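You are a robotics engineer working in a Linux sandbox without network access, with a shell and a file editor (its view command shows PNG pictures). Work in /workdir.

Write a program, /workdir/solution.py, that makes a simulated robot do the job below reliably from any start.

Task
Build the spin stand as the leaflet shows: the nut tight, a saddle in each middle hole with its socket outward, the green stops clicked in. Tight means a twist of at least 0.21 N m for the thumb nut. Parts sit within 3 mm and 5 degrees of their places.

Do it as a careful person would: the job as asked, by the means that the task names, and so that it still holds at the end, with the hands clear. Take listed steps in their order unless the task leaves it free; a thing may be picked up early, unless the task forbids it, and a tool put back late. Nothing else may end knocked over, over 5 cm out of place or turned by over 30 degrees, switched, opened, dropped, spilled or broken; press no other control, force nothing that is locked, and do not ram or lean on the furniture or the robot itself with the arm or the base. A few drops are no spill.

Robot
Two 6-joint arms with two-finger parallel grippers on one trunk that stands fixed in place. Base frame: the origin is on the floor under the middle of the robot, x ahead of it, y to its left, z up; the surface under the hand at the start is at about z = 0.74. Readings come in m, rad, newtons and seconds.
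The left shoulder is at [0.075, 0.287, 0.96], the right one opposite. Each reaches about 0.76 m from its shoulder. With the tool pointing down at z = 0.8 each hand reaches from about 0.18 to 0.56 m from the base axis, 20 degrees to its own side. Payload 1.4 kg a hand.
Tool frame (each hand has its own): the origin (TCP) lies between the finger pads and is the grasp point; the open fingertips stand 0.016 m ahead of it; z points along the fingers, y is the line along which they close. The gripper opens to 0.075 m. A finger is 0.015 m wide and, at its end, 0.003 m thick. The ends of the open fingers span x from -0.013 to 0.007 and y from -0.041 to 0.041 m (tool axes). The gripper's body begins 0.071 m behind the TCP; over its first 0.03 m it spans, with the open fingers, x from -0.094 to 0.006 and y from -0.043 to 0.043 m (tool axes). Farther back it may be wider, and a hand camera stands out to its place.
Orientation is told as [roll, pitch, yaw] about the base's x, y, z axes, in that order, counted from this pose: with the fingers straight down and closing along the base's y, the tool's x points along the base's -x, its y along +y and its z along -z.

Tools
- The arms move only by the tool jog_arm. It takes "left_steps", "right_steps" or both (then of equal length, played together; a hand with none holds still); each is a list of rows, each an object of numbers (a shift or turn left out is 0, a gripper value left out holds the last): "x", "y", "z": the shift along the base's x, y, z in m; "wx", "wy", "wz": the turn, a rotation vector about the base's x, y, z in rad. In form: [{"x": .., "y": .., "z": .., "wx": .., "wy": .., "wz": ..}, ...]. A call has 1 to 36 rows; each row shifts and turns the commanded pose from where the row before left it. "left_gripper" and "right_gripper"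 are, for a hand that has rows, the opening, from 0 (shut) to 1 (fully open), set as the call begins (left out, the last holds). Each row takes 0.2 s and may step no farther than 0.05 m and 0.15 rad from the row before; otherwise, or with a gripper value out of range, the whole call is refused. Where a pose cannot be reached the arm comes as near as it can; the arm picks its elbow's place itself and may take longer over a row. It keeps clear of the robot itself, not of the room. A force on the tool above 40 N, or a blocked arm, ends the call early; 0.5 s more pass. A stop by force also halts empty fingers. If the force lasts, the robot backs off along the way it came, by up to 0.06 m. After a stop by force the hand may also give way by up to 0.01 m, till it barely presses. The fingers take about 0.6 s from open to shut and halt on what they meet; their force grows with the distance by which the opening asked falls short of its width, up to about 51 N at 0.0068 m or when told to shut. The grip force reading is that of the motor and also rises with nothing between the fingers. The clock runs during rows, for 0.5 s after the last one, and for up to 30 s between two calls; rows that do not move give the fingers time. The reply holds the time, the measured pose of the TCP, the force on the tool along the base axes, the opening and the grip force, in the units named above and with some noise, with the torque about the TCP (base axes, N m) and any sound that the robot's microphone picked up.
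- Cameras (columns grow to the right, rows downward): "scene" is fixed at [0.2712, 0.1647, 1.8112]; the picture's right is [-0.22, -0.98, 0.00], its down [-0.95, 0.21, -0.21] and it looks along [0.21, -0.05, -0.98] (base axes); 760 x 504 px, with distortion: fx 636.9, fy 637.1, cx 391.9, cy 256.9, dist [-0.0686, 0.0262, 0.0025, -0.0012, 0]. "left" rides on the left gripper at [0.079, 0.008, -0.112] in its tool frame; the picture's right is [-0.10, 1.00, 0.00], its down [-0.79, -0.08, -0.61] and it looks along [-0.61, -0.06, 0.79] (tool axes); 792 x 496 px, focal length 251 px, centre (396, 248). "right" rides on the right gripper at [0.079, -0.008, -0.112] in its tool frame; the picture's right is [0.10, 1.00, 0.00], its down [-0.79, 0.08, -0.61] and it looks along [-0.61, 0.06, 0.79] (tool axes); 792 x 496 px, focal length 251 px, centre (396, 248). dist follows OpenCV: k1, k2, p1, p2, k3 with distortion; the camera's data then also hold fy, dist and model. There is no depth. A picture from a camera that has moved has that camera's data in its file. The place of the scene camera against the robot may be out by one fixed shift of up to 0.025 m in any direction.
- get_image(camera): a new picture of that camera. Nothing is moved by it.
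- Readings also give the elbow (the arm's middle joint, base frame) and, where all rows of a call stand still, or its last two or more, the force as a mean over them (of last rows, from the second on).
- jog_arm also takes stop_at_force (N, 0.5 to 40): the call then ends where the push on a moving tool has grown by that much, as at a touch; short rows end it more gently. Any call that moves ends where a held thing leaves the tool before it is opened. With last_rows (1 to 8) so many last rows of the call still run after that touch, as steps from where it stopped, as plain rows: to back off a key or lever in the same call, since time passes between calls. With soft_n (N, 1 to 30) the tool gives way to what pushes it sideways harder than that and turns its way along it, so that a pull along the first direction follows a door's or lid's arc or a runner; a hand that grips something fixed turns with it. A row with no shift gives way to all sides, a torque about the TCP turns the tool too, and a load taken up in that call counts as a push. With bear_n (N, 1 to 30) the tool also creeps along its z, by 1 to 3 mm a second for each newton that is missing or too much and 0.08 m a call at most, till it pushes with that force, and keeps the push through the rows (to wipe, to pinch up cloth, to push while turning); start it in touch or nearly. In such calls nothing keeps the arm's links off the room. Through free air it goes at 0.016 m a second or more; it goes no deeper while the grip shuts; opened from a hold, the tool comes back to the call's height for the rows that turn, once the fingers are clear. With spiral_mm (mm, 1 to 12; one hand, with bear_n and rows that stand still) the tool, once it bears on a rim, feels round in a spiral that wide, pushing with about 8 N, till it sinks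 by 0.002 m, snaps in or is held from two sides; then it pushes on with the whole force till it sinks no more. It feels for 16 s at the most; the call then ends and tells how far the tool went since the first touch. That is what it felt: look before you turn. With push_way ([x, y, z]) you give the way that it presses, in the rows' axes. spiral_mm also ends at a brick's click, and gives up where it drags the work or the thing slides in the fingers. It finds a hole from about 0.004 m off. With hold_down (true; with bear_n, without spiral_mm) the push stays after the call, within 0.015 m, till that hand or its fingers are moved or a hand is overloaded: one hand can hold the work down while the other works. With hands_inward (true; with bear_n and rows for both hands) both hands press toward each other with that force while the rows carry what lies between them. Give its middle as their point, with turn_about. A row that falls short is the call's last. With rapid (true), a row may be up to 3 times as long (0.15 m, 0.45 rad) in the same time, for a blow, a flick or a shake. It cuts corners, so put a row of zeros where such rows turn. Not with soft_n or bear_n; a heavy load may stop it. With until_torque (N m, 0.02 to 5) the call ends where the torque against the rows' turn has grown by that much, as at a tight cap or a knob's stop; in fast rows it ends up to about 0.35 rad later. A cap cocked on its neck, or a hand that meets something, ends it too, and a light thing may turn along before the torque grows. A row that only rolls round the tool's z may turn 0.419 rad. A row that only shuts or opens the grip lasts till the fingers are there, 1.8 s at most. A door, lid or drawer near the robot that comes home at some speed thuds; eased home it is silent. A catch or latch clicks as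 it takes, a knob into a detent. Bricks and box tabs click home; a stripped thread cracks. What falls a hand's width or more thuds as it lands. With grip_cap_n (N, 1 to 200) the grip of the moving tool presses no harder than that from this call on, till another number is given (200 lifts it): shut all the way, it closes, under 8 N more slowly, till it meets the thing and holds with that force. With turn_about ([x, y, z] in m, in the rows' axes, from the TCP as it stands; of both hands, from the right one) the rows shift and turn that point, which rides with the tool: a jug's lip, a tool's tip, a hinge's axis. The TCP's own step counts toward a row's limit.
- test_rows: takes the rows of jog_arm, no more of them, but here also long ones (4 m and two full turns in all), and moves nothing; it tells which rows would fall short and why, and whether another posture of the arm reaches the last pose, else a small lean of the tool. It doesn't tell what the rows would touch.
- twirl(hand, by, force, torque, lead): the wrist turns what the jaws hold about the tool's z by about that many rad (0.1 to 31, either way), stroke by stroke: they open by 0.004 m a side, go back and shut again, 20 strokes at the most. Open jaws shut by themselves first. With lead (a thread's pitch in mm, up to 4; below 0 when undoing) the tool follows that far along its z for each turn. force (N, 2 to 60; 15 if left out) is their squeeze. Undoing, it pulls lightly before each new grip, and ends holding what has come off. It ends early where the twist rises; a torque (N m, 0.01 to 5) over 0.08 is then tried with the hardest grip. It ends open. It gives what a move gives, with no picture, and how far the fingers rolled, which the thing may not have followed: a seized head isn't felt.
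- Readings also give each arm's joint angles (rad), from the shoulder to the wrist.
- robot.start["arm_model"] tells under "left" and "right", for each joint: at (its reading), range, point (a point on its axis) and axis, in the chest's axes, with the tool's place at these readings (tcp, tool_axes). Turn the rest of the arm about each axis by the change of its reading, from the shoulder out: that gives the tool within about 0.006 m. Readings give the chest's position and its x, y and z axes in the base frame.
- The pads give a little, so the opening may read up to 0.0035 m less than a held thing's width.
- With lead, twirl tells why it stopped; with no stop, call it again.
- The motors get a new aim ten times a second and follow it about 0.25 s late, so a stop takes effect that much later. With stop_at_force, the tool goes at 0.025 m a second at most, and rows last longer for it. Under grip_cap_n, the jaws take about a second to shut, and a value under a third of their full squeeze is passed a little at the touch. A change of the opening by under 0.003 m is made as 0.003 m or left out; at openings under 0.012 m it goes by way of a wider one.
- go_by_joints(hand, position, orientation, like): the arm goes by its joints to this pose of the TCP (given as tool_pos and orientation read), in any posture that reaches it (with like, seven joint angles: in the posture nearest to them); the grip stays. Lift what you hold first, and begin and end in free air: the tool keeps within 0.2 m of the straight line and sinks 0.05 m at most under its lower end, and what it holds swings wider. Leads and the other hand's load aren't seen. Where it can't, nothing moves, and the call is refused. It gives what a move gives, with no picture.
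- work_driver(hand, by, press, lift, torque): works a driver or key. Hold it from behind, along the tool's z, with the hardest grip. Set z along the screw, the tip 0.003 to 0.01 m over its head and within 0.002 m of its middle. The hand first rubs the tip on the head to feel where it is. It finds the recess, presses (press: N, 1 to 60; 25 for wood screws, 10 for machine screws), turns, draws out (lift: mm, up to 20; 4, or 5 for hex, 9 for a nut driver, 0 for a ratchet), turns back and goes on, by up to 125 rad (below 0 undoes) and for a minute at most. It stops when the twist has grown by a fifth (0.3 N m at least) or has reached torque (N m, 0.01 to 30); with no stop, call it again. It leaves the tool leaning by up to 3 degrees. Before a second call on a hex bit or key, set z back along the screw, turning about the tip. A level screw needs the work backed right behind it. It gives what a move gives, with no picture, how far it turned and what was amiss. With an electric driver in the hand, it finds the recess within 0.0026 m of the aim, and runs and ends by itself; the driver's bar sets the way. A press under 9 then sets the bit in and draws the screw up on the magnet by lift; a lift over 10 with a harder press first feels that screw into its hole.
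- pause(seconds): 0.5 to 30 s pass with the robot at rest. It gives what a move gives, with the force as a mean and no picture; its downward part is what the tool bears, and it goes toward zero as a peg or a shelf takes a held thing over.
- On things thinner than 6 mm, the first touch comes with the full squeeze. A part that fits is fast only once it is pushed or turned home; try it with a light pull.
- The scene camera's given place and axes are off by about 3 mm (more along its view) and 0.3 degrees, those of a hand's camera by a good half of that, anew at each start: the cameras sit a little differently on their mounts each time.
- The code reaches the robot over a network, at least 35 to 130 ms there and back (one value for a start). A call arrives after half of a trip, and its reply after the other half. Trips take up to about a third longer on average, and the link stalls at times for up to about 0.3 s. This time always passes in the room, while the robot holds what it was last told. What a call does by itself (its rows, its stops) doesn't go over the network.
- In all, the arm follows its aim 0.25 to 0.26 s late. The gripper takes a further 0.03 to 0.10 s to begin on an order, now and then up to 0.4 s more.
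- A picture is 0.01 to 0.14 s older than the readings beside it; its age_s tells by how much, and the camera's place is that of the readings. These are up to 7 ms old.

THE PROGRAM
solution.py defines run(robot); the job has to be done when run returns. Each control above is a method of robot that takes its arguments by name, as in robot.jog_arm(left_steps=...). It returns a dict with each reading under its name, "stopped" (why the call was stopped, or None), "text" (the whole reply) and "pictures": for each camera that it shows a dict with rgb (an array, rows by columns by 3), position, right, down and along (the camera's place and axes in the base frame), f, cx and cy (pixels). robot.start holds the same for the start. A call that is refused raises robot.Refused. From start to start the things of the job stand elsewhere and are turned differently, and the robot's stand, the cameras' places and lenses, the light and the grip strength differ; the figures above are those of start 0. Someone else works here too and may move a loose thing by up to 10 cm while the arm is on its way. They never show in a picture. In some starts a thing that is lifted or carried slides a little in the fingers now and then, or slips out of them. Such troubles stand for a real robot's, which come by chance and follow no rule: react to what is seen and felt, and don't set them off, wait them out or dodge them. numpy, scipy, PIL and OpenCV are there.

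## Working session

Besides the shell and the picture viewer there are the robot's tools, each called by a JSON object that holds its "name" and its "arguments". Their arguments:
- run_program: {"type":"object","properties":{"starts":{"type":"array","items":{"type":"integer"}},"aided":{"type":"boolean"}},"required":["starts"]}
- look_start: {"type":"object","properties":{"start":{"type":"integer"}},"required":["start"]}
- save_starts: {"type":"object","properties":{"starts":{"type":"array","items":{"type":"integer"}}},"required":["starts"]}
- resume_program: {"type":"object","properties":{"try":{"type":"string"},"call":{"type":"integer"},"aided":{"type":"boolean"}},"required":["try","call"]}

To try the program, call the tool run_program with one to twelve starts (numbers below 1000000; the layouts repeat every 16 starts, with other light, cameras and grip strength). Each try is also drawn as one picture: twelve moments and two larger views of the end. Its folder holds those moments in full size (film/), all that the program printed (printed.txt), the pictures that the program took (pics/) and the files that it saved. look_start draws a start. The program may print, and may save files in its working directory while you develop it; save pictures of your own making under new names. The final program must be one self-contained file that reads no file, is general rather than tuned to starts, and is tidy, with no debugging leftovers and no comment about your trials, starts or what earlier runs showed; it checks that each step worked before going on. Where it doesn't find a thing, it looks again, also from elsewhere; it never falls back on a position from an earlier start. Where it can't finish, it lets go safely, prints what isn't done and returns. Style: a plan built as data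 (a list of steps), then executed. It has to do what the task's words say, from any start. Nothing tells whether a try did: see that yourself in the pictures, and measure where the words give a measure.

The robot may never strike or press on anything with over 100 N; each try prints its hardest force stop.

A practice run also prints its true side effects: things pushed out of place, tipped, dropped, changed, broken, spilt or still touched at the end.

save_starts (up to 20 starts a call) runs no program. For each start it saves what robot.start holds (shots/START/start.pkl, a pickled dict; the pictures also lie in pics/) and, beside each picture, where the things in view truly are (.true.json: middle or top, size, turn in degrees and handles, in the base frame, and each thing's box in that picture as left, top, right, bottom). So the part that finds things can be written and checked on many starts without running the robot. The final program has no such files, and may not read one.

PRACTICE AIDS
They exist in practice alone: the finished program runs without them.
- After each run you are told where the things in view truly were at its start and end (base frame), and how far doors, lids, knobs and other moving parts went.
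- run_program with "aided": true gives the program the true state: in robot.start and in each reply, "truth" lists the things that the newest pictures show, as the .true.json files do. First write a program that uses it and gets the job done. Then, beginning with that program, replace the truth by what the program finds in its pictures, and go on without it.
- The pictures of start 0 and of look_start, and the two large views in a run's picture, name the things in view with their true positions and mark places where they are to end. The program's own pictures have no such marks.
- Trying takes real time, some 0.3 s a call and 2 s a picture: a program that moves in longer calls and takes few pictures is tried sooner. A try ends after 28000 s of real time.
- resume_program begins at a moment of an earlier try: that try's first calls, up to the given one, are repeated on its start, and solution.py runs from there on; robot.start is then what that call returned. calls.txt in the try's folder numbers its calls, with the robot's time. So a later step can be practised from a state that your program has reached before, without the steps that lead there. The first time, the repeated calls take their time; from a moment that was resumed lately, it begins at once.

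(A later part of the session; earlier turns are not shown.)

```bash
cd /workdir; cat src/i_planning.py | sed -n 331,600p
```

```text
            usable = usable[may_clear(grips.tools[usable], grips.width[usable] + 6 * MM, still, grips.give)][:600]
            for turn in self.turns(thing):
                extra = 0.0 if turn == 0 else 1.5 + abs(turn) / 2
                obstacles, places = self.obstacles(hand, thing, turn=turn), frames if rough else self.spin(turn) @ frames
                chosen = usable[extra + prices[usable] + np.min(costs) < best.cost - 0.3]
                chosen = chosen[thing.aloft | self.in_sight(hand, grips.tools[chosen], thing, turn)]
                chosen = chosen[may_clear(grips.tools[chosen], grips.width[chosen] + 6 * MM, obstacles, grips.give)][:250]
                tools = places @ inverse(grips.held[chosen])[:, None]
                totals = extra + prices[chosen, None] + costs + seat_cost(hand, tools, places, seat)
                effort = 300 if rough and not turn else 80
                for row in np.argsort(totals.min(-1)):
                    columns = np.argsort(totals[row])[:min(30, (totals[row] < best.cost).sum())]
                    if effort <= 0 or not len(columns):
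                        break
                    columns = columns[may_clear(tools[row, columns], grips.width[chosen[row]] + 7 * MM, obstacles, drop)]
                    move = self.take(hand, thing, grips, chosen[row], turn) if len(columns) else None
                    effort -= bool(len(columns))
                    risk = self.risk(move) if move else np.inf
                    for column in columns[totals[row, columns] + risk < best.cost][:6]:
                        effort -= 1
                        if self.gap(hand, thing, move.held, move.width, places[column], drop, turn) is not None:
                            best = replace(move, cost=totals[row, column] + risk)
                            break
        return best

    def spots(self, thing, lying):
        """Poses on the bare table at which a thing would lie well clear of all others and of the rotor's sweep."""
        places = np.array([(x, y, TABLE) for x in np.arange(0.27, 0.62, 0.03) for y in np.arange(-0.48, 0.49, 0.03)])
        yaws = np.array(steps_of(20, 360) if len(thing.kind.yaws) > 1 else steps_of(60, 360))
        frames = (flat_pose(places[:, None], yaws) @ lying).reshape(-1, 4, 4)
        outline = thing.kind.shape.edges[:, 0]
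        points = carry(frames, outline[np.unique(np.rint(carry(lying, outline)[:, :2] / (16 * MM)), axis=0, return_index=True)[1]])
        sweep = 0.16 if thing.kind in (SADDLE, PEG) or self.all(SILVER_ARM, True) else 0.07
        room = np.min([shape.distance(frame, points) for shape, frame in self.shapes(thing)]
                      + [length(points[..., :2] - self.axis[:2]) - sweep, -self.table.distance(points) - 10 * MM], (0, 2))
        return frames[room > 20 * MM], (np.maximum(60 * MM - room, 0)[room > 20 * MM] / (30 * MM)) ** 2

    def good_spots(self, thing, lying, seat, frames):
        """Free spots on all sides and in all turns, with their costs: low where the thing can be taken well to one of a seat's frames."""
        spots, costs = self.spots(thing, lying)
        grips = Grips(Thing(thing.kind, lying), PINCHES[thing.kind], False)
        places = np.concatenate([self.spin(turn) @ frames[::len(frames) // 40 + 1] for turn in TURNS[:5]])
        onward = np.full(len(spots), 2.0 * DIRECT)
        for hand in self.hands:
            chosen = np.argsort(grips.cost)[:600:1 + len(grips.cost) // 300]
            prices = grips.cost[chosen] + seat_cost(hand, places @ inverse(grips.held[chosen])[:, None], places, seat).min(-1)
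            for index in np.argsort(prices)[:40:4]:
                onward = np.minimum(onward, prices[index] + posture_cost(hand, spots @ inverse(grips.held[chosen[index]])))
        order = np.argsort(costs + 2 * onward)
        groups = np.digitize(spots[order, 1, 3], (-0.15, 0.15)) + 3 * np.rint(yaw_of(spots[order] @ inverse(lying)) / DEG)
        best = np.concatenate([order[groups == group][:16:2] for group in np.unique(groups)])
        return spots[best], (costs + 2 * onward)[best]

    def turns(self, thing):
        """The turns of the rotor that may help with a part."""
        helpful = self.all(SILVER_ARM, True) or (self.all(HUB, True) and not thing.kind.round)
        return TURNS if helpful and not thing.aloft else TURNS[:1]

    def plan_aside(self, thing, seat, frames):
        """A move that lays a thing where it can be taken well to one of a seat's frames.

        One that has fallen over is let go at a slant from which it falls on: onto a side if it is upside down, else onto its foot.
        """
        spots, costs = self.good_spots(thing, thing.kind.poses[-1], seat, frames)
        if thing.upset:
            slant = 100 if thing.frame[2, 2] < -0.7 else 15 if thing.kind is SADDLE else 5
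            ways = [self.good_spots(thing, thing.kind.tipped(slant * axis), ON_TABLE, spots) for axis in (X, -X, Y, -Y)]
            spots, costs = map(np.concatenate, zip(*ways))
        move = self.plan(thing, spots, ON_TABLE, costs)
        move.spots = spots, costs
        return move

    def next_move(self, seat):
        """The best move toward filling a seat: straight there, or else by way of a better spot. It has no hand if there is none."""
        frames, things = self.seat_frames(seat), self.all(seat.kind, False)
        if not things:
            raise Trouble(f"no {seat.kind.name} in sight")
        things = [thing for thing in things if thing.aloft] or things
        best = min((self.plan(thing, frames, seat) for thing in things), key=lambda move: move.cost)
        for thing in things:
            if best.cost > DIRECT + thing.detours:
                aside = self.plan_aside(thing, seat, frames)
                if aside.hand and (best.hand is None or aside.cost < best.cost + ROUGH):
                    return aside
        return best

    def early_move(self, seat):
        """A move that lays a thing aside now, because the rotor would make that harder; None if none does."""
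        later = self.foreseen(seat)
        frames = later.seat_frames(seat)
        for thing in self.all(seat.kind, False):
            if not thing.detours and length(thing.place - self.axis) < 0.24 and later.plan(thing, frames, seat).cost > DIRECT:
                move = self.plan_aside(thing, seat, frames)
                if move.cost < later.plan_aside(thing, seat, frames).cost - 1:
                    return move
        return None

    def choose_frame(self, hand, frames, seat, costs=0.0):
        """For a held thing: the index of the best frame that it can be brought to, and the gap there."""
        totals = costs + seat_cost(hand, frames @ inverse(hand.held), frames, seat)
        for index in np.argsort(totals)[:min(300, np.isfinite(totals).sum())]:
            gap = self.gap(hand, hand.load, hand.held, hand.width, frames[index], seat.drop_of(hand.load))
            if gap is not None:
                return index, gap
        raise Trouble(f"the {hand.load.kind.name} can't be set down as it is held")

    def rotor_grips(self, hands, angle):
        """Grips on the rotor with which it can be turned by an angle, best first: those that leave its middle free."""
        arms = [thing for thing in self.rotor if thing.kind in ARMS]
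        spins = self.spin(np.linspace(0, angle, int(abs(angle) / 0.15) + 2))
        options = []
        for thing in arms or self.all(HUB, True):
            grips = Grips(thing, TURNING_PINCHES if arms else PINCHES[HUB], False)
            off_axis = length((carry(grips.tools, BODY_BALLS[:, :3] * MM) - self.axis)[..., :2]).min(-1)
            for hand in hands:
                costs = grips.cost + posture_cost(hand, spins[:, None] @ grips.tools).max(0)
                costs += (np.maximum(0.17 - off_axis, 0) / 0.03) ** 2
                options += [(costs[index], hand, thing, grips, index) for index in np.flatnonzero(np.isfinite(costs))]
        for cost, hand, thing, grips, index in sorted(options, key=lambda option: option[0])[:200]:
            move = self.take(hand, thing, grips, index, 0.0)
            still = self.obstacles(hand, *self.rotor)
            if move and gripper_clearance(spins @ move.tool, move.opening, still).min() > 5 * MM \
                    and reaches_above(hand, spins[-1] @ move.tool, 0.03):
                move.cost = cost
                yield move

    def stroke(self, hand, lean, holder):
        """The longest clockwise arc of tool poses round the nut that keeps clear of the holding hand."""
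        axes = tool_axes(np.arange(180, -180, -4) * DEG, lean)
        tools = pose(self.axis + SCREWING_HEIGHT * Z - axes @ PAD, axes)
        joints = hand.errors.joints(tools)
        free = (hand.room(tools) > 0.09) & reaches_above(hand, tools, 0.03)
        other = arm_shapes(holder.hand, holder.hand.errors.joints(holder.tool), holder.opening)
        free[free] = arm_clearance(hand, joints[free], SCREWING_OPENING, other) > 12 * MM
        runs = [list(run) for usable, run in itertools.groupby(range(len(free)), free.__getitem__) if usable]
        return tools[max(runs, key=len, default=[])[:40]]

    def plan_screwing(self):
        """A grip that holds the rotor, the other hand, and its stroke round the nut."""
        options = []
        for hand, other in (self.hands, self.hands[::-1]):
            for holder in itertools.islice(self.rotor_grips([other], 0.0), 0, 24, 3):
                options += [(holder, hand, self.stroke(hand, lean * DEG, holder)) for lean in (18, 26)]
        return max(options, key=lambda option: len(option[2]) - 4 * option[0].cost)


# ---------------------------------------------------------------- moving a thing that can't be taken as it lies

STRIDE = 5 * MM
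GYRATION = 0.095
SPINE = np.outer(np.linspace(-0.144, 0.144, 25), X)
FINGERTIPS = np.array([(x, y * side, z + 0.6) for x, y, z in FINGER_END for side in (-1, 1)]) * MM


def floor_plan(world, thing):
    """A function that tells how far points are from what a bar on the table has to keep off."""
    def reader(room):
        return lambda points: room[tuple(np.clip(np.rint((points[..., :2] - CORNER) / CELL).astype(int), 0, np.array(CELLS) - 1).T)].T

    grid = np.stack(np.meshgrid(*map(np.arange, CELLS), [0], indexing="ij"), -1)[:, :, 0] * CELL + np.r_[CORNER, TABLE + 3 * MM]
    fields = [-world.table.distance(grid)] + [other.kind.shape.distance(other.frame, grid) - (other.kind is not JIG) * 4 * MM
                                              for other in world.things if other is not thing and not other.mounted]
    return reader(np.min([field + max(12 * MM - reader(field)(carry(thing.frame, SPINE)).min(), 0) for field in fields], 0))


def strokes(frame, room):
    """Ways to draw a point of a bar along it and then aside: the points, the bar's poses and which of them it gets to."""
    handle, veer, strides, bend = (values.ravel() for values in np.meshgrid(
        np.array([-135, -85, -35, 35, 85, 135]) * MM, np.arange(-9, 10, 3) * DEG, (0, 4, 10, 18, 26, 34, 42, 50),
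        np.array([-120, -90, -65, -40, -20, 20, 40, 65, 90, 120]) * DEG))
    handles, yaw, poses, free = np.outer(handle, X), np.full(len(handle), yaw_of(frame)), [], []
    place, ahead = carry(frame, handles), yaw + np.pi * (handle < 0)
    for count in range(80):
        poses.append(flat_pose(place, yaw) @ pose(-handles))
        free.append(room(carry(poses[-1], SPINE)).min(-1) > 9.5 * MM)
        heading = ahead + np.where(count < strides, veer, bend)
        place = place + STRIDE * turn(np.outer(heading, Z)) @ X
        yaw = yaw + STRIDE * np.sin(heading - yaw) * handle / (handle ** 2 + GYRATION ** 2)
    return handles, np.stack(poses, 1), np.minimum.accumulate(np.stack(free, 1), 1)


def ease_of_taking(hands, kind, frames, room):
    """For poses of a bar on the table: the joints' room in its best grip, less for a slanted one."""
    grips = Grips(Thing(kind, np.eye(4)), Pinches(PINCHES[kind].rows, 0, (0, -13, 13), (0,)), True)
    chosen = np.random.default_rng(0).permutation(len(grips.tools))[:300]
    tools = frames[:, None] @ grips.tools[chosen]
    fingers = room(carry(tools, PAD + np.outer((-1, 1), Y) * 19 * MM)).min(-1)
    ease = np.max([hand.room(tools) for hand in hands], 0)
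    return (np.minimum(ease, 0.25) - 0.01 * grips.cost[chosen] - (fingers < 2 * MM)).max(-1)


def fingertip_tools(world, thing, points):
    """The best hand, with its poses, to put the shut fingertips on a row of points; None if neither can."""
    axes = tool_axes(*(values.ravel() * DEG for values in np.meshgrid(np.arange(-180, 180, 15), np.arange(-40, 45, 10), np.arange(-50, 55, 5))))
    tips = FINGERTIPS @ axes.transpose(0, 2, 1)
    tools = pose(points - tips[np.arange(len(tips)), tips[..., 2].argmin(-1)][:, None], axes[:, None])
    options = []
    for hand in world.hands:
        costs = posture_cost(hand, tools[:, np.linspace(0, len(points) - 1, 5).astype(int)]).max(-1) + 10 * (1 + axes[:, 2, 2])
        options += [(costs[index], hand, tools[index]) for index in np.flatnonzero(np.isfinite(costs))]
    for _, hand, path in sorted(options, key=lambda option: option[0])[:20]:
        obstacles = world.obstacles(hand, thing)
        if gripper_clearance(path, 0.0, obstacles).min() > 3 * MM \
                and all(leaves_freely(end, way_up(end), 0.0, obstacles) for end in path[[0, -1]]):
            return hand, path
    return None


def plan_drag(world, thing):
    """A hand, its poses and the poses of a bar that it drags to where that can be taken, or nearer to it."""
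    room = floor_plan(world, thing)
    handles, poses, free = strokes(thing.frame, room)
    free[:, :-1] &= ~free[:, 1:] | (np.arange(free.shape[1] - 1) % 8 == 0)
    steps, ways = np.nonzero(free.T)
    ends = poses[ways, steps]
    first = np.unique(np.rint(np.c_[ends[:, :2, 3] / (4 * MM, 15 * MM), yaw_of(ends) / 0.04]), axis=0, return_index=True)[1]
    first = np.sort(first)[::len(first) // 1500 + 1]
    worth = ease_of_taking(world.hands, thing.kind, ends[first], room) - 0.25 * STRIDE * steps[first]
    for index in first[np.argsort(-worth)[:min(40, (worth > worth[0]).sum())]]:
        frames = poses[ways[index], :steps[index] + 1]
        found = fingertip_tools(world, thing, carry(frames, (handles[ways[index]] + 10 * MM * Z)[None])[:, 0])
        if found:
            return *found, frames
    raise Trouble(f"the {thing.kind.name} lies out of reach")


def plan_shove(world, thing):
    """A hand and its poses that shove a small thing with shut fingertips: to where it can be taken, or is nearer and has more room."""
    start, radius, seat = np.r_[thing.middle[:2], TABLE + 4 * MM], thing.kind.shape.radius, world.next_seat()
    options = []
    for way in turn(np.outer(steps_of(20, 360), Z)) @ X:
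        ahead = start + np.outer(np.linspace(radius, 25 * MM + 2 * radius, 5), way)
        room = np.min([shape.distance(frame, ahead) for shape, frame in world.shapes(thing)] + [-world.table.distance(ahead)])
        found = room > 5 * MM and fingertip_tools(world, thing, start + np.outer(np.linspace(-radius - 10 * MM, 25 * MM, 8), way))
        if found and leaves_freely(found[1][0], way_up(found[1][0]), 0.0, world.shapes()):
            later, moved = copy.copy(world), replace(thing, frame=shifted(thing.frame, (20 * MM + radius) * way))
            later.things = [moved if other is thing else other for other in world.things]
            effort = min(later.plan_aside(moved, seat, world.seat_frames(seat)).cost, 30)
            options.append((effort + 50 * max(length(ahead[-1] - SHOULDER[found[0].side]), 0.5) - 150 * min(room, 25 * MM), found))
    if not options:
        raise Trouble(f"there is no way to take the {thing.kind.name}")
    return min(options, key=lambda option: option[0])[1]
```

```bash
cd /workdir; cat src/j_eyes.py src/g_search.py src/f_seats.py
```

```text
# ---------------------------------------------------------------- looking and moving about

# Place, yaw, lean and roll of the left hand; the right one's are mirrored.
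PARK = ((0.2, 0.5, 0.98), 0.6, 0.0, 0.0)
LOOKOUTS = (((0.37, 0.10, 0.91), -0.3, 0.0, 0.0), ((0.37, 0.36, 0.91), 0.3, 0.0, 0.15),
            ((0.55, 0.38, 0.90), 0.1, 0.4, -0.2), ((0.56, 0.16, 0.90), 0.2, 0.45, 0.1),
            ((0.47, 0.01, 0.91), -0.9, 0.35, 0.0))
LOOKOUT_SHIFTS = ((0, 0, 0), (-0.05, 0.05, 0), (0.02, -0.05, 0.01), (-0.09, -0.02, 0), (0, 0.09, 0.02))
# Swing, shift and spin with which a held thing is sought, unless a fit of this quality is found already.
HELD_SEARCHES = ((0, 4 * MM, 0.15, 1), (0, 9 * MM, 0.4, SURE_FIT)) + tuple(
    (swing, 5 * MM, 0.2, GOOD_FIT) for swing in (0.5, -0.5, 0.95, -0.95))


def station(hand, place, yaw, lean, roll):
    return pose(np.multiply(place, (1, hand.outward, 1)), tool_axes(yaw * hand.outward, lean, roll * hand.outward))


def held_doubt(tool, held, shift, spin):
    """The covariance of a held thing that may have slid between the pads and turned about them."""
    lever = carry(tool, PAD) - carry(tool, held[:3, 3])
    return spread((shift, 0.3 * MM, shift), (max(0.02, spin / 2), spin, 0.02), lever, tool[:3, :3])


class Observer:
    """Moves the hands through free air, and keeps the world's model true to their pictures."""

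    def __init__(self, robot):
        self.robot = robot
        self.hands = [Hand(robot, side) for side in ("left", "right")]
        self.world, self.map, self.scene_pose = World(self.hands), None, None
        self.surveys = 0

    def travel(self, hand, tool, opening):
        """Takes a hand through free air. Its fingers move only once it has risen."""
        up, onward = self.world.route(hand, tool, opening)
        if hand.load or abs(opening - hand.opening) < 3 * MM:
            hand.follow([*up, *onward], 0.6 if hand.load else 1.0)
        else:
            if np.ptp(up, axis=0).any():
                hand.follow(up, 1.0)
            hand.follow(onward, 1.0, opening)
        hand.learn_aim(1.0)

    def go(self, hand, tool, opening):
        for other in self.hands:
            if other is not hand and not other.busy:
                self.park(other)
        self.travel(hand, tool, opening)

    def park(self, hand):
        if not hand.parked:
            self.travel(hand, station(hand, *PARK), hand.opening)
            hand.parked = True

    def look(self, hand):
        """A view from a hand, placed on the map. If it doesn't match the map, the arm gets time to come to rest."""
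        view = hand.picture()
        self.map.place(view, hand.errors)
        if not view.hits and len(view.marks) >= 12:
            self.robot.pause(seconds=0.7)
            view = hand.picture()
            self.map.place(view, hand.errors)
        view.tool = view.pose @ inverse(hand.errors.eye)
        return view

    def tour(self, hand, shift):
        """Views from a hand's lookouts, after which it parks."""
        views = []
        for (place, *angles), opening in zip(LOOKOUTS, itertools.cycle((FULL_OPENING, 0.035))):
            self.go(hand, station(hand, place + shift, *angles), opening)
            views.append(self.look(hand))
        self.park(hand)
        return views

    def survey(self):
        """Looks over the table, from elsewhere each time, and finds the things that aren't known or have moved."""
        for hand in self.hands:
            self.park(hand)
        views = [View(self.robot.get_image(camera="scene")["pictures"]["scene"])]
        shift = LOOKOUT_SHIFTS[self.surveys % len(LOOKOUT_SHIFTS)] + 0.04 * Z * bool(self.world.all(HUB, True))
        first, self.surveys = not self.world.things, self.surveys + 1
        if first:
            self.map = SpeckleMap(views[0])
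        else:
            self.map.prepare(views[0])
            views[0].pose = self.scene_pose
        for hand in self.hands:
            own = self.tour(hand, shift)
            if first:
                hand.find_eye(own)
            views += [view for view in own if view.hits]
        if first:
            self.set_up(views)
        else:
            self.review_stand(views)
        self.find_loose_things(views)

    def set_up(self, views):
        """Maps the table and finds what stands fixed on it."""
        self.map.refine(views, {hand.side: hand.errors for hand in self.hands})
        self.scene_pose = views[0].pose
        self.world.table = Solid(np.vstack([self.map.spots - Z, self.map.spots + Z]))
        for fit in search(views, BASE, 1, []):
            self.world.things = [Thing(BASE, fit.frame), Thing(JIG, find_jig(views, fit.frame).frame)]
        if not self.world.things:
            raise Trouble("the base is not in sight")

    def find_loose_things(self, views):
        """Finds the leaflet and the parts that aren't mounted anew: by their colours, where they were, or where they belong."""
        world = self.world
        old = [thing for thing in world.things if thing.kind not in (BASE, JIG) and not thing.mounted]
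        world.things = [thing for thing in world.things if thing not in old]
        posts = [world.all(JIG)[0].frame @ pose(np.r_[post, 0] * MM) @ ON_TRAY[0] for post in POSTS]
        for kind in (LEAFLET,) + PARTS:
            before, missing, seat = [thing for thing in old if thing.kind is kind], kind.count - len(world.all(kind)), world.next_seat()
            due = self.surveys > 1 and seat is not None and seat.kind is kind
            hints = [thing.frame for thing in before] + posts * (kind.poses is ON_TRAY)
            hints += list(shifted(world.seat_frames(seat)[::len(seat.poses) // 5 + 1], 3 * MM * Z)) if due else []
            for fit in search(views, kind, missing, world.shapes(), hints, world.table, self.surveys > 1) if missing else ():
                detours = [thing.detours for thing in before if length(thing.place - fit.frame[:3, 3]) < 0.04]
                world.things.append(Thing(kind, fit.frame, detours=max(detours, default=0)))
                if due and world.free_seats(seat):
                    world.settle(world.things[-1], seat)
            if kind is LEAFLET and not world.all(kind):
                world.things += before

    def fit_mounted(self, views, thing, others, spin=0.05, turn=0.0, rise=0.0):
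        frame = shifted(self.world.spin(turn) @ thing.frame, rise * Z)
        return fit_shape(best_views(views, thing.kind.shape, frame), thing.kind.shape, frame,
                         spread((MM, MM, 2 * MM), (0.02, 0.02, spin * (len(thing.kind.yaws) > 1 or thing.kind is HUB))), others)

    def offset_of(self, views, thing, others):
        """The step from a mounted thing's pose to where it is seen, there or somewhat higher. Far off if it isn't seen."""
        low, high = (self.fit_mounted(views, thing, others, rise=rise) for rise in (0, 7 * MM))
        fit = high if high.quality > 1.1 * low.quality else low
        return self.world.offsets(thing.frame, fit.frame) if fit.quality > GOOD_FIT else np.ones(6)

    def review_stand(self, views):
        """Finds where the base stands and how the rotor is turned, and forgets the saddles and stops that aren't in place."""
        world, base = self.world, self.world.all(BASE)[0]
        for _ in range(2):
            for fit in search(views, BASE, 1, world.shapes(base, *world.all(JIG)), [base.frame]):
                world.shift_stand(fit.frame[:3, 3] - world.axis)
        guides = world.all(SILVER_ARM, True) or world.all(HUB, True)
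        riders = world.all(SADDLE, True) + world.all(PEG, True)

        def trial(angle):
            fit = self.fit_mounted(views, guides[0], world.shapes(guides[0], turn=angle), 0.15, angle)
            angle = wrap(yaw_of(fit.frame) - yaw_of(guides[0].frame))
            worth = sum(self.fit_mounted(views, thing, world.shapes(thing, turn=angle), turn=angle).quality
                        for thing in riders if fit.quality > GOOD_FIT)
            return 3 * fit.quality + worth - 0.05 * abs(angle), angle

        if guides:
            world.turn_rotor(max(map(trial, steps_of(20, 360)))[1])
        for thing in riders:
            if not sits(self.offset_of(views, thing, world.shapes(thing)), SNUG):
                world.things.remove(thing)

    def in_front(self, hand, view, *without):
        """All that may hide a thing in a hand's view, apart from that hand's gripper."""
        load = [(hand.load.kind.shape, view.tool @ hand.held)] if hand.load and hand.load not in without else []
        return self.world.obstacles(hand, *without) + load

    def refit_lying(self, hand, view, thing, shift=2 * MM):
        """Updates a loose thing from a view. One that isn't near its place is forgotten."""
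        others = self.in_front(hand, view, thing)
        fit = fit_lying([view], thing.kind, thing.frame, others, shift, 0.06, 1.08)
        if fit.quality < SURE_FIT:
            fit = better(fit, fit_lying([view], thing.kind, thing.frame, others, 3 * shift, 0.15, 1.08, thing.kind.slack))
        if fit.quality > GOOD_FIT:
            thing.frame = fit.frame
        elif fit.points >= (12 if hand.opening > 5 * MM else 30) and fit.quality < POOR_FIT:
            self.world.things.remove(thing)
            raise Trouble(f"the {thing.kind.name} is not where it was")
        return thing.frame

    def fit_held(self, hand, view, held, doubt):
        others = self.in_front(hand, view, hand.load) + [(view.gripper, view.tool)]
        return fit_shape([view.unmasked()], hand.load.kind.shape, view.tool @ held, doubt, others)

    def refit_held(self, hand, view):
        """Where the load is in a view. If it has slid or swung in the fingers, its grip is updated."""
        best = close = self.fit_held(hand, view, hand.held, held_doubt(view.tool, hand.held, 0.6 * MM, 0.015))
        for swing, shift, spin, unless in HELD_SEARCHES:
            if best.quality < unless:
                held = pose(PAD, turn(swing * Y)) @ pose(-PAD) @ hand.held
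                best = better(best, self.fit_held(hand, view, held, held_doubt(view.tool, held, shift, spin)))
        if best is not close:
            hand.held = inverse(view.tool) @ best.frame
        return best.frame

    def find_grip(self, hand, planned):
        """How the load lies between the fingers that have just shut on it, and may have pushed it over the table."""
        view, thing = self.look(hand), hand.load
        fit = self.fit_held(hand, view, inverse(view.tool) @ thing.frame, lying_doubt(thing.kind, thing.frame, 2 * MM, 0.03))
        frame = fit.frame if fit.quality > GOOD_FIT else thing.frame
        off = step_between(np.eye(4), inverse(view.tool @ pose(PAD)) @ frame @ inverse(planned) @ pose(PAD))
        return nudged(pose(PAD), off * (1, 0, 1, 1, 1, 0)) @ pose(-PAD) @ planned

    def refit_carrier(self, hand, view, carrier):
        """Where the base or a part of the rotor is in a view. The stand's place and the rotor's turn are updated."""
        world = self.world
        telling = carrier.kind is not BASE and not (carrier.kind is HUB and world.all(SILVER_ARM, True))
        for spin in (0.15, 0.02) if telling else (0.002,):
            doubt = spread((1.2 * MM, 1.2 * MM, 0.3 * MM), (0.003, 0.003, spin), world.axis + 0.08 * Z - carrier.place)
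            fit = fit_shape([view], carrier.kind.shape, carrier.frame, doubt, self.in_front(hand, view, carrier))
            if fit.quality > GOOD_FIT and telling:
                world.turn_rotor(wrap(yaw_of(fit.frame) - yaw_of(carrier.frame)))
        if fit.quality > GOOD_FIT:
            world.shift_stand(0.4 * (fit.frame - carrier.frame)[:3, 3])
        elif fit.points > 50 and fit.quality < POOR_FIT:
            raise Trouble(f"the {carrier.kind.name} is not where it was")
        return fit.frame

    def align(self, hand, find_goal, point, samples):
        """Brings the aim onto the tool pose that find_goal tells from a view, and gives that pose.

        The arm jitters, so it comes down some times. point is what has to be exact, in the tool's frame.
        """
        joints = hand.aim
        for count in range(1, samples + 5):
            view = self.look(hand)
            goal = hand.tool @ inverse(view.tool) @ find_goal(view)
            change = step_between(hand.errors.tool(joints) @ pose(point), goal @ pose(point))
            if count > 2 and length(change[:3]) < 2.5 * MM:
                goal = hand.errors.tool((joints + hand.errors.joints(goal)) / 2)
            joints, miss = hand.errors.joints(goal), step_between(hand.aimed @ pose(point), goal @ pose(point))
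            if count > samples and length(miss[:2]) < 1.2 * MM / samples and length(miss[3:]) < 0.02:
                break
            hand.sink_to(shifted(goal, (count == 1) * 3 * MM * Z))
            hand.learn_aim(max(1 / count, 0.3))
        if length(miss[:2]) > 3 * MM or length(miss[3:]) > 0.08:
            hand.setbacks.append(goal)
            raise Surprise(f"the {hand.side} hand doesn't get to its goal")
        return goal


# ---------------------------------------------------------------- finding things on the table

POOR_FIT = 0.18
GOOD_FIT = 0.3
SURE_FIT = 0.39
CELL = 2 * MM
CORNER = np.array([0.19, -0.76])
CELLS = (340, 760)


def colour_map(views, colour, height):
    """Seen from above, how much the plane at this height has a colour, over all the views."""
    grid = np.stack(np.meshgrid(*(np.arange(1.5, count, 4) for count in CELLS), indexing="ij"), -1) * CELL + CORNER
    points = np.concatenate([grid, np.full(grid.shape[:2] + (1,), height)], -1)
    total, weights = np.zeros((2,) + CELLS, np.float32)
    for view in views:
        rays = points - view.place
        sharpness = (-rays[..., 2] * view.focal[0] / length(rays) ** 2 / 1000) ** 2 * (rays @ view.pose[:3, 2] > 0.04)
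        pixels = cv2.resize(view.pixels(points).astype(np.float32), CELLS[::-1])
        weight = cv2.resize(sharpness.astype(np.float32), CELLS[::-1]) * cv2.remap(
            (view.hidden == 0).astype(np.uint8), pixels, None, cv2.INTER_NEAREST)
        seen = weight > 0.01
        rgb = cv2.remap(view.rgb, pixels, None, cv2.INTER_LINEAR)[seen].astype(np.float32)
        total[seen] += weight[seen] * likeness(rgb, view.table_tone, np.array(COLOURS[colour]))
        weights += weight
    return total / (weights + 0.03)


def stencil(outlines):
    """Weights that add up what lies within convex outlines and take off what lies round them."""
    half = int(max(np.abs(outline).max() for outline in outlines) / CELL) + 6
    inside = np.zeros((2 * half + 1, 2 * half + 1), np.uint8)
    for outline in outlines:
        corners = np.rint((outline[:, ::-1] / CELL + half) * 16).astype(np.int32)
        cv2.fillConvexPoly(inside, cv2.convexHull(corners), 1, shift=4)
    near, far = (cv2.dilate(inside, cv2.getStructuringElement(cv2.MORPH_ELLIPSE, (size, size))) for size in (3, 11))
    return (inside / inside.sum() - (far - near) / (far - near).sum()).astype(np.float32)


def likely_frames(views, kind, lying):
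    """Poses at which patches of the kind's colour and footprint lie, with their scores."""
    pieces = [carry(lying, solid.corners) for solid in kind.shape.solids if solid.colour == kind.colour]
    height = np.max([piece[:, 2].max() - min(0.3 * np.ptp(piece[:, 2]), 8 * MM) for piece in pieces])
    if kind is LEAFLET:
        pieces, height = [np.minimum(pieces[0], (0.03, 1, 0))], 0
    colours = colour_map(views, kind.colour, TABLE + height)
    best, yaws = np.zeros((2,) + CELLS, np.float32)
    for yaw in kind.yaws_of(lying):
        weights = stencil([carry(flat_pose((0, 0, 0), yaw), piece)[:, :2] for piece in pieces])
        score = cv2.filter2D(colours, -1, weights, borderType=cv2.BORDER_REPLICATE)
        yaws[score > best], best = yaw, np.maximum(best, score)
    peaks = np.argwhere((best >= cv2.dilate(best, np.ones((13, 13), np.uint8))) & (best > 0.08))
    return [(best[tuple(peak)], flat_pose(np.r_[peak * CELL + CORNER, TABLE], yaws[tuple(peak)]) @ lying)
            for peak in peaks]


def best_views(views, shape, frame, count=3):
    """The views that show most of a shape, and largest."""
    points = carry(frame, shape.edges[::max(1, len(shape.edges) // 40), 0])

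    def worth(view):
        ahead = (points - view.place) @ view.pose[:3, 2] > 0.03
        return (view.shows(view.pixels(points)) * ahead * view.focal[0] / length(points - view.place)).mean()

    return sorted(views, key=worth, reverse=True)[:count]


def lying_doubt(kind, frame, shift, spin, slack=NO_SLACK):
    """The covariance of a thing that may have slid and turned on the table about its middle."""
    return spread((shift, shift, slack[0]), (*slack[1:], 0 if kind.round else spin),
                  frame[:3, :3] @ kind.shape.middle, turn(yaw_of(frame) * Z))


def pin_on_top(views, frame, others):
    """From 0 to 1: whether the middle of a stop's top shows another colour than green, as its pin does if it lies the other way round."""
    top, doubts = carry(frame, STOP_TOP * Z), []
    for view in views:
        pixel = view.pixels(top)
        if unit(view.place - top) @ frame[:3, 2] > 0.3 and view.shows(pixel) and not hidden_by(others, view.place, top[None])[0]:
            rgb = cv2.getRectSubPix(view.rgb, (3, 3), tuple(map(float, pixel))).mean((0, 1))
            doubts.append(1 - likeness(rgb, view.table_tone, np.array(COLOURS["green"]), True))
    return np.mean(doubts or [0])


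def fit_lying(views, kind, frame, others, shift, spin, favour=1.0, slack=NO_SLACK):
    """The fit of a thing that lies near frame, or near the twin of that pose if that is better by favour."""
    starts = [frame] + ([frame @ kind.twin] if kind.twin is not None else [])
    fits = [fit_shape(views, kind.shape, start, lying_doubt(kind, start, shift, spin, slack), others) for start in starts]
    for fit in fits:
        fit.quality *= np.interp(carry(fit.frame, kind.shape.middle)[2] - TABLE, (-2 * MM, 1 * MM), (0.3, 1))
    worths = [fit.quality * np.sqrt(fit.points) * (1 - 0.35 * (kind is PEG and pin_on_top(views, fit.frame, others))) for fit in fits]
    return fits[-1] if worths[-1] > favour * worths[0] else fits[0]


def better(fit, wider):
    """A fit, or one from a wider search if that is clearly better."""
    gain = wider.quality * min(wider.points, fit.points) - fit.quality * fit.points
    clear = wider.quality > 1.25 * fit.quality or gain > 1.1 * np.sqrt(fit.points)
    return wider if clear and wider.quality > SURE_FIT else fit


def overlap(kind, frame, others):
    """Whether a thing at frame would lie inside one of the others, just under it, or at the leaflet's foot."""
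    points = carry(frame, kind.shape.inside(kind.colour)) + np.multiply.outer((0, 6 * MM, 12 * MM), Z)[:, None]
    return any((shape.distance(where, points) < (shape is LEAFLET.shape) * 7 * MM).any(0).mean() > 0.3
               for shape, where in others)


def find_jig(views, base):
    """The jig, which stands round the base, turned to where the wood is."""
    frames = flat_pose(base[:3, 3], np.array(steps_of(2, 360)))
    cells = (carry(frames, JIG.shape.inside("wood"))[..., :2] - CORNER) / CELL
    wood = cv2.remap(colour_map(views, "wood", TABLE + 8 * MM), cells[..., ::-1].astype(np.float32), None, cv2.INTER_LINEAR)
    frame = frames[wood.sum(-1).argmax()]
    return fit_shape(best_views(views, JIG.shape, frame, 4), JIG.shape, frame, spread((MM, MM, 0.2 * MM), (0, 0, 0.03)))


def search(views, kind, count, others, hints=(), table=None, upset=False):
    """Up to count things of a kind that aren't among the others, which are (shape, frame) pairs.

    hints are poses to be tried besides those that the colours suggest on the table; upset allows for things that have fallen over.
    """
    poses = kind.poses + tuple(map(kind.tipped, kind.tips)) * upset
    guesses = [(score, frame) for lying in poses for score, frame in likely_frames(views, kind, lying)
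               if not overlap(kind, frame, others) and (table is None or table.distance(frame[:3, 3]) < 20 * MM)]
    guesses = sorted(guesses, key=lambda guess: -guess[0])[:(count + 2) * len(poses)]
    guesses = [guess for guess in guesses if guess[0] > 0.3 * guesses[0][0]]
    fits = []
    for score, frame in guesses + [(None, frame) for frame in hints if not overlap(kind, frame, others)]:
        chosen, favour, aloft = best_views(views, kind.shape, frame, 4), 1.0 if score else 1.15, frame[2, 3] > STAND_LEVEL
        spin = 0.2 if len(kind.yaws_of(frame)) == 1 or aloft else np.diff(kind.yaws_of(frame))[0]
        slack = (4 * MM, 0.06, 0.06) if aloft else kind.slack if kind is LEAFLET or frame[2, 3] > TABLE + 2 * MM else NO_SLACK
        fit = fit_lying(chosen, kind, frame, others, 25 * MM if kind is LEAFLET else 3 * MM, spin, favour, slack)
        fit = fit_lying(chosen, kind, fit.frame, others, 1.5 * MM, spin / 2, favour, np.divide(slack, 2))
        odds = favour * (1.05 if slack is NO_SLACK else 1) * (0.87 if kind.is_upset(frame) else 1)
        if fit.quality > (SURE_FIT if aloft else GOOD_FIT):
            fits.append((fit.quality * odds * min(score or 1, 0.5) ** 0.3, fit))
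    found = []
    for _, fit in sorted(fits, key=lambda pair: -pair[0]):
        if len(found) < count and not overlap(kind, fit.frame, others + [(kind.shape, old.frame) for old in found]):
            found.append(fit)
    return found


@dataclass
class Seat:
    """Where a kind belongs: at one of some poses on a carrier. It engages from travel above them.

    drop is how far above them it may be let go; below zero, how much room the fingers need to spare.
    A thing that is seen up to slack above them counts as in place, or has only to be clicked in.
    """
    kind: Kind
    carriers: tuple
    poses: np.ndarray
    travel: float
    drop: float = 6.5 * MM
    slack: float = 5.5 * MM
    clicks: bool = False

    def drop_of(self, thing):
        return 11 * MM if self.kind is None and thing.kind in ARMS else self.drop


def sits(step, slack):
    """Whether a thing that is seen this step off its pose is in place."""
    return length(step[:2]) < 3.5 * MM and abs(step[2]) < slack and length(step[3:]) < 0.13


def any_yaw(x, height, degrees=10):
    return flat_pose(np.array([x, 0, height]) * MM, np.array(steps_of(degrees, 360)))


SNUG = 3.2 * MM
LOWER_RING_SEAT = Seat(RING, (BASE,), any_yaw(0, 30), 54 * MM)
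CAGE_SEAT = Seat(CAGE, (BASE,), any_yaw(0, 34), 48 * MM)
UPPER_RING_SEAT = Seat(RING, (BASE,), any_yaw(0, 40), 44 * MM)
HUB_SEAT = Seat(HUB, (BASE,), any_yaw(0, 44), 40 * MM)
SILVER_SEAT = Seat(SILVER_ARM, (HUB,), any_yaw(0, 50, 90), 27 * MM, 9.5 * MM, 4 * MM)
BLACK_SEAT = Seat(BLACK_ARM, (SILVER_ARM,), any_yaw(0, 0, 90)[1::2], 22 * MM, 9.5 * MM, 4 * MM)
DISC_SEAT = Seat(DISC, (HUB,), any_yaw(0, 60), 17 * MM)
NUT_SEAT = Seat(NUT, (HUB,), any_yaw(0, 71.5), 5.5 * MM, slack=SNUG)
SADDLE_SEAT = Seat(SADDLE, ARMS,
                   flat_pose(np.array([[100, 0, 10 - SADDLE_LEG], [-100, 0, 10 - SADDLE_LEG]]) * MM, np.array([0, np.pi])),
                   SADDLE_LEG * MM, slack=4.5 * MM)
PEG_SEAT = Seat(PEG, (SADDLE,), any_yaw(13, 10.5), 8.2 * MM, -1.5 * MM, 9 * MM, clicks=True)
SEATS = (LOWER_RING_SEAT, CAGE_SEAT, UPPER_RING_SEAT, HUB_SEAT, SILVER_SEAT, BLACK_SEAT, DISC_SEAT, NUT_SEAT, SADDLE_SEAT,
         PEG_SEAT)
ON_TABLE = Seat(None, (), None, 10 * MM)
```

```bash
cd /workdir; cat dev/resurvey.py; cat dev/ov.py | head -60; cat src/g_fitting.py
```

```text
"""resurvey.py RUN n : redo the survey after trouble n from its logged pictures"""
import sys; sys.path.insert(0,'/workdir/dev')
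from harness import *
import harness,ov,time
def masked(v,B,n):
    h=[h for h in B.hands if h.side==v.side][0]
    v.gripper=gripper_shape(n['opening']); tool=v.told@inverse(h.errors.eye)
    for solid in v.gripper.solids:
        corners=np.clip(v.pixels(carry(tool,solid.corners)),-3000,3000).astype(np.int32)
        cv2.fillConvexPoly(v.hidden,cv2.convexHull(corners),1)
    v.hidden=cv2.dilate(v.hidden,np.ones((5,5),np.uint8))
    B.map.place(v,h.errors); v.tool=v.pose@inverse(h.errors.eye); return v
def survey_views(run,n):
    B=load(f'/workdir/runs/{run}/state_t{n}.pkl'); E=load(f'/workdir/runs/{run}/state_survey{n}.pkl')
    V,N,F=ov.views(run); calls=[c for c in V if B.call<c<=E.call]
    s=[c for c in calls if V[c][2]['camera']=='scene'][-1]
    sv=View(picture(run,V[s])); E.map.prepare(sv); sv.pose=E.scene_pose
    views=[sv]+[masked(View(picture(run,V[c]),N[c]['side']),E,N[c]) for c in calls if c>s and c in N]
    for h in B.hands: h.setbacks=[]; h.load=None; h.busy=False
    B.surveys+=1
    return B,[v for v in views if v.side is None or v.hits]
if __name__=='__main__':
    class R: n=0
    run,n=sys.argv[1:3]
    B,views=survey_views(run,n)
    G['rec']=R; G['out']=sys.stdout; install()
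    b0=[brief(t)+'*'*t.mounted for t in B.world.things]; t=time.time()
    B.review_stand(views); B.find_loose_things(views)
    b1=[brief(t)+'*'*t.mounted for t in B.world.things]; print('mounted before',[b for b in b0 if '*' in b]); print('after',[b for b in b1 if '*' in b],time.time()-t)
"""ov.py run call[:nth] ... : overlays of the fits made in those pictures"""
from tools import *
from rec import *
import argparse
KINDS={k.name:k for k in (BASE,JIG,LEAFLET)+PARTS}
def views(run):
    L=read_log(run); V={}; F={}
    for e in L:
        if e[1]=='get_image': V[e[0]]=e
    N={e[2]['view']:e[2] for e in L if e[1]=='note' and 'view' in e[2]}
    for e in L:
        if e[1]=='note' and 'kind' in e[2]: F.setdefault(e[2]['call'],[]).append(e[2])
    return V,N,F
def getview(run,V,N,c):
    n=N[c]; v=View(picture(run,V[c]),n['side']); v.pose=n['pose']; v.tool=n['tool']; v.table_tone=n['tone']; v.gripper=gripper_shape(n['opening']); return v
if __name__=='__main__':
    a=argparse.ArgumentParser(); a.add_argument('run'); a.add_argument('calls',nargs='+'); a.add_argument('-c',type=int,default=3); a.add_argument('-s',type=int,default=380); a.add_argument('-p',type=int,default=14); a.add_argument('-n',action='store_true'); a=a.parse_args()
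    V,N,F=views(a.run); ims=[]
    for c in a.calls:
        c,*k=c.split(':'); c=int(c); v=getview(a.run,V,N,c)
        if k==['f']: im=cv2.resize(v.rgb[::-1,::-1,::-1],None,fx=a.s/792,fy=a.s/792,interpolation=cv2.INTER_AREA)
        elif k==['c']: im=cv2.resize((255*(v.rgb[::-1,::-1,::-1][90:330,276:516]/255.)**0.7).astype(np.uint8),(a.s,a.s),interpolation=cv2.INTER_CUBIC)
        else:
            f=F[c][int(k[0]) if k else -1]; S=KINDS[f['kind']].shape
            im=overlay(v,[(S,f['frame'])],size=a.s,pad=a.p,others=[(v.gripper,v.tool)] if not a.n else [(Shape([box(None,(-1,1),(-50,50),(-50,50))]),v.pose@pose((0,0,.01),turn(Y*np.pi/2)))],gam=0.7)
        im=np.ascontiguousarray(im); cv2.putText(im,str(c),(3,14),0,0.5,(0,255,255),1); ims.append(im)
    mont(ims,'/workdir/tmp/o.png',a.c)
# ---------------------------------------------------------------- fitting a shape to pictures

def likeness(rgb, table_tone, ranges, lenient=False):
    """From 0 to 1: how well colours lie in their ranges. A lenient test allows for deep shade."""
    red, green, blue = np.moveaxis(np.log(rgb + 6), -1, 0)
    limits, total = (ranges + table_tone[:, None]).astype(np.float32), 0
    hue = 0.07 + 0.12 * np.clip(np.float32(table_tone[2] - 0.4) - green, 0, 1) if lenient else 0.05
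    for index, (tone, width) in enumerate(((red - green, hue), (blue - green, hue), (green, 0.5 if lenient else 0.25))):
        total = total + ((tone - np.clip(tone, limits[..., index, 0], limits[..., index, 1])) / width) ** 2
    return np.exp(-0.5 * total)


def hidden_by(shapes, eye, points):
    """Which points one of the (shape, frame) pairs hides from an eye."""
    rays, result = unit(points - eye), np.zeros(len(points), bool)
    for shape, frame in shapes:
        way = carry(frame, shape.middle) - eye
        if (way @ way - (rays @ way) ** 2 < shape.radius ** 2).any():
            result |= shape.blocks(frame, eye, points)
    return result


class Outline:
    """Points on a shape's visible edges in one view, and how edge-like the picture is across them."""
    STEP = 0.5

    def __init__(self, view, shape, frame, others, spacing):
        eye = carry(inverse(frame), view.place)
        start, end, first, second = shape.edges.transpose(1, 0, 2)
        fronts = [((eye - start) * normal).sum(-1) > 0 for normal in (first, second)]
        rim = fronts[0] != fronts[1]
        usable = rim | (fronts[0] & ((first * second).sum(-1) < 0.85))
        corners = carry(frame, shape.edges[:, :2])
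        usable &= view.shows(view.pixels(corners)).any(-1) & ((corners - view.place) @ view.pose[:3, 2] > 0.03).all(-1)
        spans = length(np.diff(view.pixels(corners), axis=1)[:, 0]) * usable
        ends = np.cumsum(spans)
        marks = np.arange(0.5 * spacing, ends[-1], max(spacing, ends[-1] / 500))
        edge = np.searchsorted(ends, marks)
        part = (ends[edge] - marks) / spans[edge]
        along, outward = (end - start)[edge], unit(first + second)[edge]
        local = start[edge] + part[:, None] * along
        across = unit(np.cross(local - eye, along))
        across *= np.sign((across * outward).sum(-1) + 1e-9)[:, None]
        points, lifted = carry(frame, local), carry(frame, local + 0.3 * MM * outward)
        seen = view.shows(view.pixels(points))
        seen[seen] = ~hidden_by([(shape, frame), *others], view.place, lifted[seen])
        self.view, self.edge, self.part, self.local = view, edge[seen], part[seen], local[seen]
        self.rim, self.ranges = rim[self.edge], shape.ranges[self.edge]
        self.pixels = view.pixels(points[seen])
        tangent = unit(view.pixels(carry(frame, self.local + 1e-4 * unit(along[seen]))) - self.pixels)
        self.normals = tangent[:, ::-1] * (1, -1)
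        aside = view.pixels(carry(frame, self.local + 1e-4 * across[seen])) - self.pixels
        self.normals *= np.sign((self.normals * aside).sum(-1))[:, None]

    def __len__(self):
        return len(self.local)

    def offsets(self, frame):
        """How far the points move outward if the shape stands at frame, and the derivatives."""
        points = carry(frame, self.local)
        by_point = np.einsum("ni,nij->nj", self.normals * self.view.focal, projection(self.view.pose, points)[1])
        return (((self.view.pixels(points) - self.pixels) * self.normals).sum(-1),
                by_step(by_point[:, None], points - frame[:3, 3])[:, 0])

    def scan(self, reach):
        """Samples the picture across the points, up to reach pixels either way."""
        self.half = int(reach / self.STEP)
        across = np.arange(-self.half - 5, self.half + 6)[:, None] * self.STEP * self.normals[:, None]
        sideways = (self.normals[:, ::-1] * (1, -1))[:, None]
        lines = [(self.pixels[:, None] + across + aside * sideways).astype(np.float32) for aside in (-1, 0, 1)]
        colours = sum(cv2.remap(self.view.rgb, line, None, cv2.INTER_LINEAR, borderMode=cv2.BORDER_REPLICATE)
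                      .astype(np.float32) for line in lines) / 3
        colours = (colours[:, :-2] + 2 * colours[:, 1:-1] + colours[:, 2:]) / 4
        self.jump = length(colours[:, 5:-3] - colours[:, 3:-5])
        level = length(colours[:, 4:-4]) + 60
        inner = likeness(colours[:, :-8], self.view.table_tone, self.ranges[:, None], True)
        outer = likeness(colours[:, 8:], self.view.table_tone, self.ranges[:, None])
        strength = 1 - np.exp(-(self.jump / level / 0.06) ** 2)
        peaks = (self.jump >= np.roll(self.jump, 1, 1)) & (self.jump > np.roll(self.jump, -1, 1))
        peaks[:, [0, -1]] = False
        self.answer = (peaks * strength * (0.1 + 0.9 * inner) * self.view.shows(lines[1][:, 5:-5])
                       * np.where(self.rim[:, None], 1 - 0.6 * outer, 0.6 * outer)).astype(np.float32)

    def score(self, offsets, width):
        """The summed answers for columns of offsets, with the answers widened."""
        kernel = np.exp(-0.5 * (np.arange(-12, 13) / 4.0) ** 2)
        wide = self.answer.copy()
        for shift in range(1, int(3 * width / self.STEP) + 1):
            fade = np.interp(shift * self.STEP / width, np.arange(13) / 4.0, kernel[12:])
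            wide[:, shift:] = np.maximum(wide[:, shift:], fade * self.answer[:, :-shift])
            wide[:, :-shift] = np.maximum(wide[:, :-shift], fade * self.answer[:, shift:])
        index = np.rint(offsets / self.STEP).astype(int) + self.half
        inside = (index >= 0) & (index <= 2 * self.half)
        return (np.take_along_axis(wide, np.clip(index, 0, 2 * self.half), 1) * inside).sum(0)

    def nearest(self, offsets, width):
        """For each point the likeliest edge near its offset: where it lies and how sure it is."""
        grid = np.arange(-self.half, self.half + 1) * self.STEP
        rated = self.answer / (1 + ((grid - offsets[:, None]) / width) ** 2) ** 2
        rows, best = np.arange(len(self)), np.clip(rated.argmax(1), 1, 2 * self.half - 1)
        before, top, after = (self.jump[rows, best + shift] for shift in (-1, 0, 1))
        fine = np.clip(0.5 * (after - before) / np.maximum(2 * top - before - after, 1e-6), -0.5, 0.5)
        return grid[best] + fine * self.STEP, rated[rows, best]


@dataclass
class Fit:
    frame: np.ndarray
    quality: float = 0.0
    points: int = 0


def fit_shape(views, shape, frame, doubt, others=()):
    """The pose near frame at which a shape's edges fit the views best; doubt is frame's covariance.

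    A seventh unknown lets all outlines swell a little, as blur and contrast make them do.
    """
    values, vectors = np.linalg.eigh(doubt)
    root = np.c_[vectors * np.sqrt(np.maximum(values, 0)), np.zeros(6)]
    state, result = np.zeros(7), Fit(frame)
    draws = np.random.default_rng(0).standard_normal((7, 1200))
    draws[:, 0] = draws[6] = 0
    for scope in (1.0, 0.35, 0.0):
        now = nudged(frame, root @ state)
        outlines = [line for line in (Outline(view, shape, now, others, 2.5) for view in views) if len(line) > 3]
        if not outlines:
            return Fit(frame)
        scores = -1.5 * ((state[:, None] + scope * draws) ** 2).sum(0)
        for line in outlines:
            slope = line.offsets(now)[1] @ root * scope
            swing = np.percentile(length(slope), 80)
            line.scan(np.clip(3 + 2.5 * swing, 4, 40))
            line.width = np.clip(0.25 * swing, 0.8, 3.0)
            scores += line.score(slope @ draws, line.width) if scope else 0
        state = state + scope * draws[:, scores.argmax()]
        for widen in (2.0, 1.5, 1.0, 1.0):
            normal, pull, support = np.eye(7), -state, 0.0
            for line in outlines:
                offsets, slope = line.offsets(nudged(frame, root @ state))
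                slope = slope @ root
                slope[:, 6] = 0.25 * line.rim
                offsets = offsets + slope[:, 6] * state[6]
                found, weight = line.nearest(offsets, widen * line.width * 1.3)
                normal = normal + slope.T @ (slope * weight[:, None]) / line.width ** 2
                pull = pull + slope.T @ (weight * (found - offsets)) / line.width ** 2
                support += np.minimum(weight / np.where(line.rim, 0.6, 0.4), 1).sum()
            state = state + np.linalg.solve(normal, pull)
        count = sum(map(len, outlines))
        result = Fit(nudged(frame, root @ state), support / count, count)
    return result
```

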